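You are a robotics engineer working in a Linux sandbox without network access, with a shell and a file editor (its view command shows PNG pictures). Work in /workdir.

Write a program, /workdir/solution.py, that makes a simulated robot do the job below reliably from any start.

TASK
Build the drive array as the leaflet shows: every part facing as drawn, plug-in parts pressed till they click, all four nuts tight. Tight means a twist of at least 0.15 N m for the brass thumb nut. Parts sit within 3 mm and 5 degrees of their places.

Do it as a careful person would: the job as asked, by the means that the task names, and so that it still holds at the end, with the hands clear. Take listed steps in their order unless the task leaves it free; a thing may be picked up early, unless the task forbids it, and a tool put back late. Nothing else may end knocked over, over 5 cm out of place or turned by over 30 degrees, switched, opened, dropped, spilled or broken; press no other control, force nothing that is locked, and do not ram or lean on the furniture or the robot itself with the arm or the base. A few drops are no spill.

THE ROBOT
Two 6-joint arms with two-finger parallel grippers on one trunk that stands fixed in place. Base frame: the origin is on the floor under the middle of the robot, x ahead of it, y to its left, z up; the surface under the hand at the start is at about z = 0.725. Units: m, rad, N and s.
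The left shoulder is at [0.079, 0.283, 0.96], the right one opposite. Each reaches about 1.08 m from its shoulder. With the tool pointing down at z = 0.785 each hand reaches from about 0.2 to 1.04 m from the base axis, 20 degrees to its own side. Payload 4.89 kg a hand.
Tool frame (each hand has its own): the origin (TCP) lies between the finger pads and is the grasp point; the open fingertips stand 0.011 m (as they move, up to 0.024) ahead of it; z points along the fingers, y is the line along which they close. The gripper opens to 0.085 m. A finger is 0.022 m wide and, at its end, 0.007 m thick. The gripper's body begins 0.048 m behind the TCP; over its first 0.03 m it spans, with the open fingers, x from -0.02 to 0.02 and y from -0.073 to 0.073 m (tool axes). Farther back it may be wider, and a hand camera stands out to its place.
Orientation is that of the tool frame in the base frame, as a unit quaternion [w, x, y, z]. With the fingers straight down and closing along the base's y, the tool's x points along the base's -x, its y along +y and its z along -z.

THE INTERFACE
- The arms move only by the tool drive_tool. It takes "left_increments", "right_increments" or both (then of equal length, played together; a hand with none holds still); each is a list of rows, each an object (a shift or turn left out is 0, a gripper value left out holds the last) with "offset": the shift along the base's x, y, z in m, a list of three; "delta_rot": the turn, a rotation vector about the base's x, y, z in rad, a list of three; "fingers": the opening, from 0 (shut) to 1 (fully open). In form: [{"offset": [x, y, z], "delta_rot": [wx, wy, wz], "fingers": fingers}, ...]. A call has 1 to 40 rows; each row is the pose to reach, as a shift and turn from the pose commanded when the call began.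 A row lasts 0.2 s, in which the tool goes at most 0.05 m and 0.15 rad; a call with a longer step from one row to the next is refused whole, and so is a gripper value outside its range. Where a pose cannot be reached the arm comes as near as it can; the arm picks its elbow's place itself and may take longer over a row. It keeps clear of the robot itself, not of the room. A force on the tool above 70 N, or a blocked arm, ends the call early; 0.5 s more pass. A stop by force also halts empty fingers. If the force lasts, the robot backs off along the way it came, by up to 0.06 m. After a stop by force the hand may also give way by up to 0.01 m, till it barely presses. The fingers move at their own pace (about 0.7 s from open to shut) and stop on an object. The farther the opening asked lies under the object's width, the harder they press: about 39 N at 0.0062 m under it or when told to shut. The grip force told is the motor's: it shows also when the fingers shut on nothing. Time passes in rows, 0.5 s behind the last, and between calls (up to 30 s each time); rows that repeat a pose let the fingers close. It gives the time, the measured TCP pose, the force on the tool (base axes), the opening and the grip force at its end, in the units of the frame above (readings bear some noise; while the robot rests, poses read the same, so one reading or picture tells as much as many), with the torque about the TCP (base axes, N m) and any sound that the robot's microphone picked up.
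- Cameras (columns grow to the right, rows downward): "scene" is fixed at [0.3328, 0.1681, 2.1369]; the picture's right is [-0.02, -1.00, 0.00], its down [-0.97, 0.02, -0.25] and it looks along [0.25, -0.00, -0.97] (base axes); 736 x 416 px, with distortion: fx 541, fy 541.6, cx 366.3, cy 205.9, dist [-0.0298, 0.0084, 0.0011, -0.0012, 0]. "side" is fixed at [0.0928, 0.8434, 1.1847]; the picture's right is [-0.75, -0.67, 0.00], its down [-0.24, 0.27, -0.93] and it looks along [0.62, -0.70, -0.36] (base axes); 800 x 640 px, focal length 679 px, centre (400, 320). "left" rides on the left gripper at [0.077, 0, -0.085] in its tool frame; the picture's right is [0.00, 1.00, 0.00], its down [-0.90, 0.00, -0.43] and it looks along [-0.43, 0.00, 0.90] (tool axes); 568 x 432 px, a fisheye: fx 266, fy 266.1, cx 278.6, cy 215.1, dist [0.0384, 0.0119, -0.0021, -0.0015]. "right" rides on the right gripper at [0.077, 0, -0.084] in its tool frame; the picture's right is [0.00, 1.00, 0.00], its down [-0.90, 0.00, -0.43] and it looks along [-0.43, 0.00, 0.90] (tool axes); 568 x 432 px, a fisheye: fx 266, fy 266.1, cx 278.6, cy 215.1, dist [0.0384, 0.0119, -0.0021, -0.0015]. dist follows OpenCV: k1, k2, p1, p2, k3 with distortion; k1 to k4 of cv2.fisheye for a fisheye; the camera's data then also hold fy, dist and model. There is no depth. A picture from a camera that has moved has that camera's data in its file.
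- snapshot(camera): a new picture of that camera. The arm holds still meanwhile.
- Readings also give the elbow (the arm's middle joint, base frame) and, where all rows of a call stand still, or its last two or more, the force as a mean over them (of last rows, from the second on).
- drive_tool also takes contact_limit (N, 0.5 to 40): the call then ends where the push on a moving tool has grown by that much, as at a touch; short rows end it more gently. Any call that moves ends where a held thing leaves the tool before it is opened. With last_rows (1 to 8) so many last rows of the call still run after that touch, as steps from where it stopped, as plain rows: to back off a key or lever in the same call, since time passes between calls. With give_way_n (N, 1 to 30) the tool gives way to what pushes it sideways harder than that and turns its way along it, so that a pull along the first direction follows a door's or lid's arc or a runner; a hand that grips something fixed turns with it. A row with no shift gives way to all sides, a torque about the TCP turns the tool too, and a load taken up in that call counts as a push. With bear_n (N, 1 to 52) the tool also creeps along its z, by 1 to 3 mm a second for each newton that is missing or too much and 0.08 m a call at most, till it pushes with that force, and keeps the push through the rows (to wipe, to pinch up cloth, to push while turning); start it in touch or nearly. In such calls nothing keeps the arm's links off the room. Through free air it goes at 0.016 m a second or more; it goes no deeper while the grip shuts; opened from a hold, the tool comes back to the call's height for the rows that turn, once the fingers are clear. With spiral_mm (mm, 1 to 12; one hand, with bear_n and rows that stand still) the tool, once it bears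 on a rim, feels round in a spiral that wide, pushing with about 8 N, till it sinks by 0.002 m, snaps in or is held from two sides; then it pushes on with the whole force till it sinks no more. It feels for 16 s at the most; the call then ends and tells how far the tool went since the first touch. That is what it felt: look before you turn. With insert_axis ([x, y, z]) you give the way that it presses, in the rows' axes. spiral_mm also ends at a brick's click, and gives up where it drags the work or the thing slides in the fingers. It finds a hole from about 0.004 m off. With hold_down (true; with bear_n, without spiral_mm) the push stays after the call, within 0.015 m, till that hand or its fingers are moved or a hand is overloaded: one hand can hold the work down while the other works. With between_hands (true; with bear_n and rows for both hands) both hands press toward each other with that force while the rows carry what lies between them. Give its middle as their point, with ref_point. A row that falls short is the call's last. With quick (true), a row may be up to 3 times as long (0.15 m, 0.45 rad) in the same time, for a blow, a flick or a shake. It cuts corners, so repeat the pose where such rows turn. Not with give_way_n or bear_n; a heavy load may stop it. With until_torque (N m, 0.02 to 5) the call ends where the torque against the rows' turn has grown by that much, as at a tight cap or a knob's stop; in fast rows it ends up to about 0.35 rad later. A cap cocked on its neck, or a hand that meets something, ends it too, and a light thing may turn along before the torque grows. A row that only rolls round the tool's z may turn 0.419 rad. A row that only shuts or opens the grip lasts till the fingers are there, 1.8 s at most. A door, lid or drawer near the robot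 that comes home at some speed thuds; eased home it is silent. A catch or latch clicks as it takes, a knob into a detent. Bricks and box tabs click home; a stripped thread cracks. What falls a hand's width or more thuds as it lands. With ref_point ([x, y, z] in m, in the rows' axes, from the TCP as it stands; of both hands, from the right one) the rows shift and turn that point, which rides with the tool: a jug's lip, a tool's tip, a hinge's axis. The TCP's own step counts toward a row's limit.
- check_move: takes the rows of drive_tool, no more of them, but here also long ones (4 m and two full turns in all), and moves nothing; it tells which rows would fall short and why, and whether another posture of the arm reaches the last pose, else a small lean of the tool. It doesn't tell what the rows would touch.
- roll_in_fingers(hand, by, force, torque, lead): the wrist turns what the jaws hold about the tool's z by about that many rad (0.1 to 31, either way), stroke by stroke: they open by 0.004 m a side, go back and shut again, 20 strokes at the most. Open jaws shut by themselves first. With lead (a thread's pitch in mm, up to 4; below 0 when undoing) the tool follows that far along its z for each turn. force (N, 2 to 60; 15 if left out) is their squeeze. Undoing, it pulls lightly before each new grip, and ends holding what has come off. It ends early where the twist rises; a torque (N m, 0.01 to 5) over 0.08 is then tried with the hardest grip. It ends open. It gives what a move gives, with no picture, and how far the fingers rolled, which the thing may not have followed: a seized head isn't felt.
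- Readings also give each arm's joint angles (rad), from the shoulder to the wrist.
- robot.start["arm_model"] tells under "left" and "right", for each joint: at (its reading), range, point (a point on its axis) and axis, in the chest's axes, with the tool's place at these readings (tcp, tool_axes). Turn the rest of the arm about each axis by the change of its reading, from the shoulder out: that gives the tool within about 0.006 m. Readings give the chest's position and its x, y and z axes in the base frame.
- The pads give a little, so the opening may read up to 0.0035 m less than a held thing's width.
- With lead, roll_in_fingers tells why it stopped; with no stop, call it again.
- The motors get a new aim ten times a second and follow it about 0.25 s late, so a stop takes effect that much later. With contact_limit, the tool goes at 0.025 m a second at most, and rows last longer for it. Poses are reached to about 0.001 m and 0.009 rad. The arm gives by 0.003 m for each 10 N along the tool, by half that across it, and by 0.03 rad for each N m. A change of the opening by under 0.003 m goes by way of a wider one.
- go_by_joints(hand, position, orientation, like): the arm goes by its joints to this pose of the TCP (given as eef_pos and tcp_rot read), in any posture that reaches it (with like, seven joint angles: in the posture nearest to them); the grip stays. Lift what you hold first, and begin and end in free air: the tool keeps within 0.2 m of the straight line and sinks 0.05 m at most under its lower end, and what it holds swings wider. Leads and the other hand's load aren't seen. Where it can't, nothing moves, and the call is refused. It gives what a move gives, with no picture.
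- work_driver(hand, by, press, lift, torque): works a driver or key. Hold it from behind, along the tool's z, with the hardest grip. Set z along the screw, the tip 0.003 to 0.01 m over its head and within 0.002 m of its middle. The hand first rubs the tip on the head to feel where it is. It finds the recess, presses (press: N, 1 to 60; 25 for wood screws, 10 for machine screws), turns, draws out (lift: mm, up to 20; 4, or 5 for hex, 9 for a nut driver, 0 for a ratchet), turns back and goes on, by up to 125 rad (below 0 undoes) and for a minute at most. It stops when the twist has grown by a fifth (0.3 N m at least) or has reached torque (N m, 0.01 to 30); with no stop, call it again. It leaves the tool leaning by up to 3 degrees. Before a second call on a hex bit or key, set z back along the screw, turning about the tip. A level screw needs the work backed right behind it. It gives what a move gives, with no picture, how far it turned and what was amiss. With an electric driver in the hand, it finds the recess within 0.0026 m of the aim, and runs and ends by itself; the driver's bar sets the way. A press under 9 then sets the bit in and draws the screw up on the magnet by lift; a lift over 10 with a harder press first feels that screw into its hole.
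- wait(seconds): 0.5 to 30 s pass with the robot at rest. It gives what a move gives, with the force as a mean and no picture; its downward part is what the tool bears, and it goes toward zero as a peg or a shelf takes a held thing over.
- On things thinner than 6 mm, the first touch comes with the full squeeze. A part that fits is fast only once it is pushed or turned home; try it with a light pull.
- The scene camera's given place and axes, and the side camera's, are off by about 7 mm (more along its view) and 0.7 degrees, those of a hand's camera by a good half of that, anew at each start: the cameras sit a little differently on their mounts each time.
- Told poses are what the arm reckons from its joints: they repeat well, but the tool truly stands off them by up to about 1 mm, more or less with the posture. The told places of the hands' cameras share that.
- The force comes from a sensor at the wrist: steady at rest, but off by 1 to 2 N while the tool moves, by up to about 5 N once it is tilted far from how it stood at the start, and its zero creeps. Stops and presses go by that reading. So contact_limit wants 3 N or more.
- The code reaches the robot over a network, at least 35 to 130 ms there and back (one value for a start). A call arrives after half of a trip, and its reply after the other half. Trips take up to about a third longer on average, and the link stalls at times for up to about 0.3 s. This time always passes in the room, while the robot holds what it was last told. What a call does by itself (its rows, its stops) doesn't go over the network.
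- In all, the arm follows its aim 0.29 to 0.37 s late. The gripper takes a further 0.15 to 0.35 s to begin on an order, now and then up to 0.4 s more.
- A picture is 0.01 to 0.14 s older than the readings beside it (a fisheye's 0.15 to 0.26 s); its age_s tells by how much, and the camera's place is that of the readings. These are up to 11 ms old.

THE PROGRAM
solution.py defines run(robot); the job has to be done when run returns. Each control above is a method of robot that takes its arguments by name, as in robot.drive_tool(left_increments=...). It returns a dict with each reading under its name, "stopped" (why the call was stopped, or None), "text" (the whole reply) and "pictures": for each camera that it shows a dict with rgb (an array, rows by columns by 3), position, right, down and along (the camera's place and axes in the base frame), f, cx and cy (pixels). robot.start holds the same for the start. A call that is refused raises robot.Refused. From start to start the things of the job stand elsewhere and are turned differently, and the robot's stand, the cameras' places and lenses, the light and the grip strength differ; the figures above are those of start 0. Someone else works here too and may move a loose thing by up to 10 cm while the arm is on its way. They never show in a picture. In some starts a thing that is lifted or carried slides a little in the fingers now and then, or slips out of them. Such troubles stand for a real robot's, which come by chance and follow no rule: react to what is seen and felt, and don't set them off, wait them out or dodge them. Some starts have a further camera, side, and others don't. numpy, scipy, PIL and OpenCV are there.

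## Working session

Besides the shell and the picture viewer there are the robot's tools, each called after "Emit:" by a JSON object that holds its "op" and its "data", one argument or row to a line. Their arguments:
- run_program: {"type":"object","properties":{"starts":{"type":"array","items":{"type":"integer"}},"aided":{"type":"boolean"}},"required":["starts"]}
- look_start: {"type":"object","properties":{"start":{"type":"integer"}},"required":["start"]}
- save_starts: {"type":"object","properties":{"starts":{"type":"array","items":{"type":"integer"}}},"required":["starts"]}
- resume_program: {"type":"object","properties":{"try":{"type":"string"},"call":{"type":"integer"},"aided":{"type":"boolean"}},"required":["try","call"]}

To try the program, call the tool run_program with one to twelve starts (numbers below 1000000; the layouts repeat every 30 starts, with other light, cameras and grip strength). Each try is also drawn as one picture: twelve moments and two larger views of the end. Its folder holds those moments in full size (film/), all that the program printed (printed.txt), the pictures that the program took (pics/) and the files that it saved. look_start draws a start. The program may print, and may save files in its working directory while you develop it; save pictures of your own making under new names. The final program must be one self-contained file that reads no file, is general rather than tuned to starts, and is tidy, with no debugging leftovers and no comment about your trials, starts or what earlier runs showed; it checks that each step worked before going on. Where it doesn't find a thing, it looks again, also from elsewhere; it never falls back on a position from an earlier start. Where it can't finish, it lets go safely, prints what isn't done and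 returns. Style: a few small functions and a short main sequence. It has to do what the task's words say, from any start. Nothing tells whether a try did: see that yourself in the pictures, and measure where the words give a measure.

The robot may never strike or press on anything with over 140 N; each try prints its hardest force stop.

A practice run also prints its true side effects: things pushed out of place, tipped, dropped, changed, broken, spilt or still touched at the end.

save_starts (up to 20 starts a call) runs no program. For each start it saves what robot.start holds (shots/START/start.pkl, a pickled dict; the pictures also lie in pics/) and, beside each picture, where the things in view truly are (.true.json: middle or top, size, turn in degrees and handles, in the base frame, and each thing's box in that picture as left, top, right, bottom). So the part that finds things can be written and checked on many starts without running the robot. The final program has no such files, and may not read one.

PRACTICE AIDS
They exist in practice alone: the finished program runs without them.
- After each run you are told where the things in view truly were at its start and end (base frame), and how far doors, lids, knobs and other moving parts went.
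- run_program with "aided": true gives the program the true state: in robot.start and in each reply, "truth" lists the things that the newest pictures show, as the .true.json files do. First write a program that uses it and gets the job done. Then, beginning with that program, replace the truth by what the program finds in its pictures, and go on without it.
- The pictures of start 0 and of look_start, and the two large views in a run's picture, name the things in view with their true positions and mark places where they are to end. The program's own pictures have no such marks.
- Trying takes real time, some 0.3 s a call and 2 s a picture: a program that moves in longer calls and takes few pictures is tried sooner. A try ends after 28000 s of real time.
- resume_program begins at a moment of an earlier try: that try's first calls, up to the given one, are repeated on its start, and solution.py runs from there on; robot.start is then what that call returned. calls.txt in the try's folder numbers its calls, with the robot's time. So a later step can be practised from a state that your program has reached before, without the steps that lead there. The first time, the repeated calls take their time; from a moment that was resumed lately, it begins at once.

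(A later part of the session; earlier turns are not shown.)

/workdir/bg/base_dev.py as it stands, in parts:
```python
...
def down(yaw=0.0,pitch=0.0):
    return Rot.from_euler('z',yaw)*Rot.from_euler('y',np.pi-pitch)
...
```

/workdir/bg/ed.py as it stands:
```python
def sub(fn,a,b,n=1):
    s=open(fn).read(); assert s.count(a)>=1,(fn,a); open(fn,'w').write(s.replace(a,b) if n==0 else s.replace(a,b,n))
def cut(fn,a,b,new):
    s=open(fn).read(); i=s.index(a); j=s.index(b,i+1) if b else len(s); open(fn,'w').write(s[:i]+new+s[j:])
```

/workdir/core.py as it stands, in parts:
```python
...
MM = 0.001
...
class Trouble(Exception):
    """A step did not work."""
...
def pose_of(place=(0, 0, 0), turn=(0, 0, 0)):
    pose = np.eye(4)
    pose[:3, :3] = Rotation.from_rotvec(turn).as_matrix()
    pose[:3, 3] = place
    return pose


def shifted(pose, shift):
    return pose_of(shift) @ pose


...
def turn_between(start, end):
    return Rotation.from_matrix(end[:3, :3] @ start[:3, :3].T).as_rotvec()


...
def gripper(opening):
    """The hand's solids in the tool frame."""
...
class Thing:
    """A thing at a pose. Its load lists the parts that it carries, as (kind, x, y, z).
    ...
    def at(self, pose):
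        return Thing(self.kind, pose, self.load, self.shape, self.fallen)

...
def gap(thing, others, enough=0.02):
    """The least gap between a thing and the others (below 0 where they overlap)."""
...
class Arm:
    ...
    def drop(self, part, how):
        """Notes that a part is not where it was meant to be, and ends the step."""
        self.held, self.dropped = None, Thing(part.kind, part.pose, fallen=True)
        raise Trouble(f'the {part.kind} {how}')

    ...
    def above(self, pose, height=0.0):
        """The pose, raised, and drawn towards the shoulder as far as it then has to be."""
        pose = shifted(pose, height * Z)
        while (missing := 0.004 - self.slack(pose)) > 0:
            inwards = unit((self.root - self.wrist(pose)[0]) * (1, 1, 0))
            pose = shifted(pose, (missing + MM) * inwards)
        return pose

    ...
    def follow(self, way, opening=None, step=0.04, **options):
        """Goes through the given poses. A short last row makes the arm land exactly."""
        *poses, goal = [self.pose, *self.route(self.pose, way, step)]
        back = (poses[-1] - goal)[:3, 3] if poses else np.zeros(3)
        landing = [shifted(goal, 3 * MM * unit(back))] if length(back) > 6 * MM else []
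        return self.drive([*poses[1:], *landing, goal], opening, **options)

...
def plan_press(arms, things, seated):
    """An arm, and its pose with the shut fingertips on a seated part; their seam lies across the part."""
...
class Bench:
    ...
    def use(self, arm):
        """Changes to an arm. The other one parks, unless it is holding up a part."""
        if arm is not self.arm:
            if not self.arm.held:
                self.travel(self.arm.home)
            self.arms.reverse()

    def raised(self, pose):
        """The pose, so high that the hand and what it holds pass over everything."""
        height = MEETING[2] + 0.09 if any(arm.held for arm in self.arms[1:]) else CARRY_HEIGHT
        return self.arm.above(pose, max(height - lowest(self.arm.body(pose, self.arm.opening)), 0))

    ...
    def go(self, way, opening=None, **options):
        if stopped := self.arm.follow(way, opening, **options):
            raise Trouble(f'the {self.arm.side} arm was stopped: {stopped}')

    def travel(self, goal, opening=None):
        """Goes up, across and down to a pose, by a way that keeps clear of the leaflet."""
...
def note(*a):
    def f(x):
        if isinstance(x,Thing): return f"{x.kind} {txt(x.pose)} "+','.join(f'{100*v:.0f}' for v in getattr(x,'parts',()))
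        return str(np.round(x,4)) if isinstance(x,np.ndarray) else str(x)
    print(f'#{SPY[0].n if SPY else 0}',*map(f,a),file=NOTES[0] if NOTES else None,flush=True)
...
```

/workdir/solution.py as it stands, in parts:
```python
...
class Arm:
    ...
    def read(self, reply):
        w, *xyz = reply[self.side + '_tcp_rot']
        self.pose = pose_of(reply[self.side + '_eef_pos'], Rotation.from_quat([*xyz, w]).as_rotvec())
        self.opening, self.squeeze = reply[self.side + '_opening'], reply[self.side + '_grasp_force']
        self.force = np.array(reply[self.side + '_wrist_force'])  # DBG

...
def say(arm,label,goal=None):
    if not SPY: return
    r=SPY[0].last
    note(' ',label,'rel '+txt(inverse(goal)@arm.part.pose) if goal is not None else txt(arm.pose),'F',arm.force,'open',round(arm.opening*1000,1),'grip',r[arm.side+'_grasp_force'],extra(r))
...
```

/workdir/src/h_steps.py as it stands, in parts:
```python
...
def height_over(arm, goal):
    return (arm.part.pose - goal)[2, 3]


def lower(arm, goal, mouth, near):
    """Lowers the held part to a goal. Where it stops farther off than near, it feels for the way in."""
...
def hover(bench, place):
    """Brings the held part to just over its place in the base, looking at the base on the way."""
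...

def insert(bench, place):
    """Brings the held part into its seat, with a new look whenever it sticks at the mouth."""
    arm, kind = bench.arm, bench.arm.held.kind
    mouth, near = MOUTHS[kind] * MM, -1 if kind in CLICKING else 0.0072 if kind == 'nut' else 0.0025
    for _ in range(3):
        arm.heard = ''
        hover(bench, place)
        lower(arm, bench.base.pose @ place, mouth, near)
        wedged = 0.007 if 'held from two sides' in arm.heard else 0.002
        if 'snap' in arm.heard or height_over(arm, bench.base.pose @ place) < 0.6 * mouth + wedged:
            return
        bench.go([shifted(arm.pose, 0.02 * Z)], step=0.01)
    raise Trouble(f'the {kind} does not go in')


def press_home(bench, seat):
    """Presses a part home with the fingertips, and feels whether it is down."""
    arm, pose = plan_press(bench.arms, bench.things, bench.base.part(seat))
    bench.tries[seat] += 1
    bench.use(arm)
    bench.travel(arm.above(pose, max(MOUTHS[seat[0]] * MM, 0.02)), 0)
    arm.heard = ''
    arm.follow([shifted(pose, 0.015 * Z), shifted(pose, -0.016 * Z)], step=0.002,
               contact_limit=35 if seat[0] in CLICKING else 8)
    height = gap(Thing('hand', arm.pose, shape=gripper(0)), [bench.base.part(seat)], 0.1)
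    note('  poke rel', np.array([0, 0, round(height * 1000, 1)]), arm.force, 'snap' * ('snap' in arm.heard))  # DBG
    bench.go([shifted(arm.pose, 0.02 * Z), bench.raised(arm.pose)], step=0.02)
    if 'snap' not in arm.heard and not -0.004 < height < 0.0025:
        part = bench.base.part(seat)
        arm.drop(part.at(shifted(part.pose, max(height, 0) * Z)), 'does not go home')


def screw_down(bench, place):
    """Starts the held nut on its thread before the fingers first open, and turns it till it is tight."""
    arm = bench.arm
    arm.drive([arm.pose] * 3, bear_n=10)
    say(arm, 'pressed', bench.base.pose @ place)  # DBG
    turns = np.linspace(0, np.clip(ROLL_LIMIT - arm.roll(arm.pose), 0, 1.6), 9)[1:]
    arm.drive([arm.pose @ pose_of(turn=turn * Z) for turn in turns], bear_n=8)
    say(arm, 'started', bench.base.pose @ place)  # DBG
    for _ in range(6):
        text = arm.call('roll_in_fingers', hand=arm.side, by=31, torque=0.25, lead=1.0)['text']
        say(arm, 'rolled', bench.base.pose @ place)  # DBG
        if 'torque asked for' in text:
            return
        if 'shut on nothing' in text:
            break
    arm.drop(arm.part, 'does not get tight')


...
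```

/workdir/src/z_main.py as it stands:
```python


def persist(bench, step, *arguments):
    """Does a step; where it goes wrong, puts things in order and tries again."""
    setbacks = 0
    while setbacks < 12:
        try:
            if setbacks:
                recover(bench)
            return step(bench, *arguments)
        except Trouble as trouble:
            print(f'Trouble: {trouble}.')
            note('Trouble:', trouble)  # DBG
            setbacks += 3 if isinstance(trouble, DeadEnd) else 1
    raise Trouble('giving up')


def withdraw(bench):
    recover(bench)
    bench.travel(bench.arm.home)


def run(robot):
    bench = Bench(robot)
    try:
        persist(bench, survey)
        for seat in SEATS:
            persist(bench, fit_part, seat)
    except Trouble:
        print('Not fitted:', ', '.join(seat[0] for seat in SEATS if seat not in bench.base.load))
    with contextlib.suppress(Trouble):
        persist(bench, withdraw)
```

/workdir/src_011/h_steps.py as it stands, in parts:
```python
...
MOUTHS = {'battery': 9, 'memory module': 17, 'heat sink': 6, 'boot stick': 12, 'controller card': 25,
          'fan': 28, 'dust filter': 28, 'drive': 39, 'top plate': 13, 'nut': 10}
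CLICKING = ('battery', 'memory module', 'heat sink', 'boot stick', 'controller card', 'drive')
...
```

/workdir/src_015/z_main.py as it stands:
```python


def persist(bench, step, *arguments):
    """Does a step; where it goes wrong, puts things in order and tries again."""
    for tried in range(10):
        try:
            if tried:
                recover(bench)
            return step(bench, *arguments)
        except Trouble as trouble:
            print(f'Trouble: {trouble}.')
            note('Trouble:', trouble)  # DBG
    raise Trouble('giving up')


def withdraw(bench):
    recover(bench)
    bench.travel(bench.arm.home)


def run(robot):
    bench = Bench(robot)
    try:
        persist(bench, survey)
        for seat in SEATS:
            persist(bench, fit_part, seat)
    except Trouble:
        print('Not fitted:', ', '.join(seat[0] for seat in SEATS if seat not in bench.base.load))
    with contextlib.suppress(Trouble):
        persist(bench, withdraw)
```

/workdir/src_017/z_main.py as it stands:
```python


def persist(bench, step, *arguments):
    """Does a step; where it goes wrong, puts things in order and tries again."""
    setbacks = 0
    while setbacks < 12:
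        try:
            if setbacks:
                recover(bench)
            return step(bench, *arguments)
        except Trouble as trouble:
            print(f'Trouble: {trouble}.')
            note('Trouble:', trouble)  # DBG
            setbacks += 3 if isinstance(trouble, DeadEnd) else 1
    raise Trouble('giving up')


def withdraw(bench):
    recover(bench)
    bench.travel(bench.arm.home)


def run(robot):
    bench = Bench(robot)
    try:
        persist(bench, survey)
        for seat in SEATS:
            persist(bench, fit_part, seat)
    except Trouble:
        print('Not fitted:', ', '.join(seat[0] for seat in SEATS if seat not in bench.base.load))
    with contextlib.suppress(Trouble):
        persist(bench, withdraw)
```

```bash
cd /workdir && export OMP_NUM_THREADS=1 OPENBLAS_NUM_THREADS=1 && python - <<'E'
from ed import *
f='src/h_steps.py'
cut(f,'def insert(bench, place):','def screw_down','''def insert(bench, place):
    """Brings the held part into its seat. Where it sticks at the mouth, it is tried a little to either side."""
    arm, kind = bench.arm, bench.arm.held.kind
    mouth, near = MOUTHS[kind] * MM, -1 if kind in CLICKING else 0.0072 if kind == 'nut' else 0.0025
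    shift, uncentred = 0, np.cross(arm.grip.pose[:3, 1], Z)
    for _ in range(3):
        arm.heard, aim = '', place @ pose_of(shift * uncentred)
        hover(bench, aim)
        goal = bench.base.pose @ aim
        lower(arm, goal, mouth, near)
        wedged = 0.007 if 'held from two sides' in arm.heard else 0.002
        if 'snap' in arm.heard or height_over(arm, goal) < 0.6 * mouth + wedged:
            return
        shift = -shift or np.copysign(2.5 * MM, turn_between(goal, arm.part.pose) @ arm.pose[:3, 1])
        bench.go([shifted(arm.pose, 0.02 * Z)], step=0.01)
    raise Trouble(f'the {kind} does not go in')


def press_home(bench, seat):
    """Presses a part home with the fingertips, harder if its click is not heard, and feels whether it is down."""
    part, clicks = bench.base.part(seat), seat[0] in CLICKING
    arm, pose = plan_press(bench.arms, bench.things, part)
    bench.tries[seat] += 1
    bench.use(arm)
    bench.travel(arm.above(pose, max(MOUTHS[part.kind] * MM, 0.02)), 0)
    arm.heard, way = '', [shifted(pose, 0.015 * Z), shifted(pose, -0.016 * Z)]
    if not arm.follow(way, step=0.002, contact_limit=35 if clicks else 8) and clicks and 'snap' not in arm.heard:
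        note('  harder', arm.force)  # DBG
        arm.follow([shifted(arm.pose, -0.008 * Z)], step=0.002, contact_limit=15)
    height = gap(Thing('hand', arm.pose, shape=gripper(0)), [part], 0.1)
    note('  poke rel', np.array([0, 0, round(height * 1000, 1)]), arm.force, 'snap' * ('snap' in arm.heard))  # DBG
    bench.go([shifted(arm.pose, 0.02 * Z), bench.raised(arm.pose)], step=0.02)
    if 'snap' not in arm.heard and not -0.004 < height < 0.0025:
        arm.drop(part.at(shifted(part.pose, max(height, 0) * Z)), 'does not go home')


''')
E
./build.sh; cat fake.py | head -70; python fake.py 25 | tail -5
```

```text
"""logic-only fake robot: python fake.py layout [caseid ...]"""
import core,sys,time,pickle,copy
from core import *
import importlib
_keep={k:getattr(core,k) for k in('put_aside','drag','note')}; _lf=core._Bench.look_from
import pl
for k,v in _keep.items(): setattr(core,k,v)
core._Bench.look_from=_lf
VERB=[0]
def nt(*a):
    if VERB[0]: _keep['note'](*a)
core.note=nt
class Fake:
    class Refused(Exception): pass
    def __init__(s,start,things):
        s.start=start; s.st={}; s.calls=0; s.warn=[]; s.dropper=None
        for side in('left','right'):
            w,*q=start[side+'_tcp_rot']; s.st[side]=dict(pose=pose_of(start[side+'_eef_pos'],Rotation.from_quat([*q,w]).as_rotvec()),open=.085,held=None,rel=None,sq=0)
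        s.fixed=[Thing(t.kind,t.pose) for t in things if t.kind in('base','tray','rack','leaflet','wall')]
        s.parts=[t.part(sl) for t in things for sl in t.load]+[Thing(t.kind,t.pose) for t in things if t.kind not in('base','tray','rack','leaflet','wall')]
        s.base=s.fixed[0]
    def homes(s,kind):
        return [(s.base.part(x),1) for x in SEATS if x[0]==kind]+[(h.part(x),0) for h in s.fixed for x in HOLDS.get(h.kind,()) if x[0]==kind]
    def reply(s,text='',stopped=None):
        r=dict(text=text,stopped=stopped); s.calls+=1
        for side,a in s.st.items():
            x,y,z,w=Rotation.from_matrix(a['pose'][:3,:3]).as_quat()
            r.update({side+'_tcp_rot':[w,x,y,z],side+'_eef_pos':a['pose'][:3,3].copy(),side+'_opening':a['open'],side+'_grasp_force':a['sq'],side+'_wrist_force':[0,0,0]})
        return r
    def put(s,side,pose):
        a=s.st[side]; old=a['pose']; a['pose']=pose; h=a['held']
        if h:
            new=pose@a['rel']
            if h.kind in SLIDES:
                for p in s.parts:
                    if any(length(p.middle-q.middle)<.003 for q in [h.part(x) for x in (SEATS if h.kind=='base' else HOLDS[h.kind])]): p.pose=new@inverse(h.pose)@p.pose
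            h.pose=new
    def shut(s,side):
        a=s.st[side]; best=None
        for p in s.parts+s.fixed[:1]+[f for f in s.fixed if f.kind=='tray']:
            if length(p.middle-a['pose'][:3,3])>p.model.radius+.03 or gap(Thing('hand',a['pose'],shape=gripper(0)),[p])>0: continue
            w=next((w for w in np.arange(a['open'],0,-.0005) if gap(Thing('hand',a['pose'],shape=gripper(round(w,4))),[p])<0),0)
            if not best or w>best[0]: best=w,p
        a['sq']=30
        if best: a['open'],a['held']=best; a['rel']=inverse(a['pose'])@best[1].pose
        else: a['open']=0
        if s.plan_width and best: a['open']=s.plan_width
    plan_width=None
    def drive_tool(s,contact_limit=None,bear_n=None,spiral_mm=None,insert_axis=None,**k):
        (key,rows),=k.items(); side=key.split('_')[0]; a=s.st[side]; p0=a['pose']; assert 1<=len(rows)<=40
        if 'fingers' in rows[0]:
            f=rows[0]['fingers']*.085; assert 0<=f<=.0851
            if f<a['open']-.002 and f<.001: s.shut(side)
            else:
                h=a['held']; a['open'],a['held'],a['sq']=f,None,0
                if h and h.kind not in SLIDES and not any(o['held'] is h for o in s.st.values()):
                    if not any(length(q.middle-h.middle)<.004 for q,_ in s.homes(h.kind)):
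                        if lowest([h])>TABLE+.004: s.warn.append(f'released {h.kind} {1000*(lowest([h])-TABLE):.0f}up')
                        if length(askew(h))>.08 and h.kind!='nut': s.warn.append(f'released {h.kind} askew {length(askew(h)):.2f}')
                        h.pose=stood(h,h.middle,pose_of(turn=askew(h))@turn_of(h.pose)).pose
        if bear_n: return s.reply()
        for r in rows:
            pose=shifted(turned(p0,r['delta_rot']),r['offset']); prev=a['pose']
            if length((pose-prev)[:3,3])>.0501 or length(turn_between(prev,pose))>.1501: raise s.Refused('step too long')
            s.put(side,pose); h=a['held']
            if h and h.kind not in SLIDES:
                if s.dropper and (t:=s.dropper(s,side,h)): a['held']=None; a['open']=0; return s.reply('left the tool','left the tool')
                if contact_limit and pose[2,3]<prev[2,3]:
                    for q,seat in s.homes(h.kind):
                        if length((q.middle-h.middle)[:2])<.002 and (d:=(q.middle-h.middle)[2]+(.006 if h.kind=='nut' else 0))>=0:
#0 locate nut [640. 150. 725.1][45. 0. 0.]  1.0 by [ 0. -0. 0.][0. 0. 0.]
#0 locate nut [640. 150. 725.1][45. 0. 0.]  1.0 by [0. 0. 0.][0. 0. 0.]
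#0 locate base [795. 160. 725.][-90.  0.  0.]  1.0 by [-0. 0. 0.][0. 0. 0.]
#0 locate base [795. 160. 725.][-90.  0.  0.]  1.0 by [-0. 0. 0.][0. 0. 0.]
[] 245 7.5142059326171875
```

```bash
cd /workdir && python - <<'E'
from ed import *
f='src/h_steps.py'
sub(f,'''    """Does a step; where it goes wrong, puts things in order and tries again."""''','''    """Does a step; where it or its reckoning goes wrong, puts things in order and tries again."""''')
sub(f,'''        except Trouble as trouble:
            print(f'Trouble: {trouble}.')
            note('Trouble:', trouble)  # DBG
''','''        except (Trouble, ValueError) as trouble:
            print(f'Trouble: {trouble}.')
            note('Trouble:', trouble, '' if isinstance(trouble, Trouble) else traceback.format_exc())  # DBG
''')
E
./build.sh final; wc solution.py; awk '{ if (length($0)>120) print FILENAME": "FNR": "length($0) }' solution.py; grep -n "DBG\|note(\|say(\|print(" solution.py; python - <<'E'
import ast,re,collections
s=open('/workdir/solution.py').read(); t=ast.parse(s)
names=[n.name for n in ast.walk(t) if isinstance(n,(ast.FunctionDef,ast.ClassDef))]
for n in t.body:
    if isinstance(n,ast.Assign):
        names+=[x.id for tg in n.targets for x in ast.walk(tg) if isinstance(x,ast.Name)]
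print([n for n in names if len(re.findall(r'\b'+n+r'\b',s))<2 and not n.startswith('__')])
import builtins
defined=set(dir(builtins))|set(names)|{a.asname or a.name for n in ast.walk(t) if isinstance(n,(ast.Import,ast.ImportFrom)) for a in n.names}
for fn in [n for n in t.body if isinstance(n,(ast.FunctionDef,ast.ClassDef))]:
    loc={x.id for x in ast.walk(fn) if isinstance(x,ast.Name) and isinstance(x.ctx,ast.Store)}|{x.arg for x in ast.walk(fn) if isinstance(x,ast.arg)}|{x.name for x in ast.walk(fn) if isinstance(x,ast.ExceptHandler)}
    used={x.id for x in ast.walk(fn) if isinstance(x,ast.Name) and isinstance(x.ctx,ast.Load)}
    if used-loc-defined: print('undefined',fn.name,used-loc-defined)
    if (u:=loc-used-{'_','self',None}): print('unused',fn.name,u)
print(len([n for n in ast.walk(t) if isinstance(n,ast.FunctionDef)]),max((n.end_lineno-n.lineno,n.name) for n in ast.walk(t) if isinstance(n,ast.FunctionDef)))
E
grep -n "#" solution.py | cut -c1-150 | grep -v -- '-----'; cat src/z_main.py | head -3; grep -n "def persist" src/*.py
```

```text
 1836 11674 90718 solution.py
1817:            print(f'Trouble: {trouble}.')
1834:        print('Not fitted:', ', '.join(seat[0] for seat in SEATS if seat not in bench.base.load))
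[]
unused screw_down {'place'}
176 (25, 'cast')
81:# Colours as shares of the table's white. UNSEEN solids hide things and are kept clear of,
82:# but their looks are not relied on.
199:# How many turns about the upright leave a part as it was.
202:# The turns that lay a part on each of its sides; the first leaves it upright.
206:# What the tray and the rack hold, and where (mm).
256:        self.album = []  # views of it without a load, each with the pose that it then had
549:# The patch that gives a thing away: its colour, its height and its half width (mm).
864:        self.held = self.grip = None  # the part in the hand, at the pose that it came from, and its grip
865:        self.dropped = None  # a part that has got away, at the pose where it is likeliest
977:# The leaflet's steps in their order: each part, and where its underside ends up in the kit (mm).
984:# How far above its seat a part first meets the kit (mm), and the parts that click home.
989:# How a thing may be gripped: the turn of the fingers (degrees from closing along its y), the
990:# width there, the height of the fingertips, the places along it, and how far aside (mm).
1007:# The slant that counts for a grip which leaves in doubt how the part is turned, and for one that may spin it.
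1010:MEETING = np.array([0.6, 0, 1.0])  # where one hand passes a part to the other
1012:# How far what is too heavy to lift may be slid over the table, and the parts that may be set aside for it.
1255:# Where the hand stands to look, in a thing's axes: x, y, z (m), and its turn (degrees).
1270:        self.spots = None  # places on the table top
1272:        self.tries = collections.Counter()  # how often a part has been pressed in a seat, or missed in a slot
1703:                thing.fallen |= thing.kind in SMALL  # from now on any grip may be tried


def persist(bench, step, *arguments):
src/z_main.py:3:def persist(bench, step, *arguments):Traceback (most recent call last):
  File "<stdin>", line 3, in <module>
  File "/workdir/ed.py", line 2, in sub
    s=open(fn).read(); assert s.count(a)>=1,(fn,a); open(fn,'w').write(s.replace(a,b) if n==0 else s.replace(a,b,n))
                              ^^^^^^^^^^^^^
AssertionError: ('src/h_steps.py', '    """Does a step; where it goes wrong, puts things in order and tries again."""')
```

```bash
cd /workdir && export OMP_NUM_THREADS=1 OPENBLAS_NUM_THREADS=1 && python - <<'E'
from ed import *
f='src/z_main.py'
sub(f,'''    """Does a step; where it goes wrong, puts things in order and tries again."""''','''    """Does a step; where it or its reckoning goes wrong, puts things in order and tries again."""''')
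sub(f,'''        except Trouble as trouble:
            print(f'Trouble: {trouble}.')
            note('Trouble:', trouble)  # DBG
''','''        except (Trouble, ValueError) as trouble:
            print(f'Trouble: {trouble}.')
            note('Trouble:', trouble, '' if isinstance(trouble, Trouble) else traceback.format_exc())  # DBG
''')
f='src/h_steps.py'
sub(f,'''def screw_down(bench, place):
    """Starts the held nut on its thread before the fingers first open, and turns it till it is tight."""
    arm = bench.arm
''','''def screw_down(arm):
    """Starts the held nut on its thread before the fingers first open, and turns it till it is tight."""
''')
sub(f,"bench.base.pose @ place)  # DBG\n    turns","arm.goal)  # DBG\n    turns")
sub(f,"say(arm, 'started', bench.base.pose @ place)","say(arm, 'started', arm.goal)")
sub(f,"say(arm, 'rolled', bench.base.pose @ place)","say(arm, 'rolled', arm.goal)")
sub(f,"        screw_down(bench, place)\n","        arm.goal = base.pose @ place  # DBG\n        screw_down(arm)\n")
E
./build.sh; python fake.py 25 | tail -1; python fake.py 1 | tail -1; grep -n -A18 "^def screw_down" solution.py | cut -c1-110; pgrep -a python
```

```text
[] 245 7.4870312213897705
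[] 240 7.481734991073608
1782:def screw_down(arm):
1783-    """Starts the held nut on its thread before the fingers first open, and turns it till it is tight."""
1784-    arm.drive([arm.pose] * 3, bear_n=10)
1785-    say(arm, 'pressed', arm.goal)  # DBG
1786-    turns = np.linspace(0, np.clip(ROLL_LIMIT - arm.roll(arm.pose), 0, 1.6), 9)[1:]
1787-    arm.drive([arm.pose @ pose_of(turn=turn * Z) for turn in turns], bear_n=8)
1788-    say(arm, 'started', arm.goal)  # DBG
1789-    for _ in range(6):
1790-        text = arm.call('roll_in_fingers', hand=arm.side, by=31, torque=0.25, lead=1.0)['text']
1791-        say(arm, 'rolled', arm.goal)  # DBG
1792-        if 'torque asked for' in text:
1793-            return
1794-        if 'shut on nothing' in text:
1795-            break
1796-    arm.drop(arm.part, 'does not get tight')
1797-
1798-
1799-def fetch(bench, seat):
1800-    """Fetches a part and puts it into its seat; True if it is heard or felt to be home."""
```

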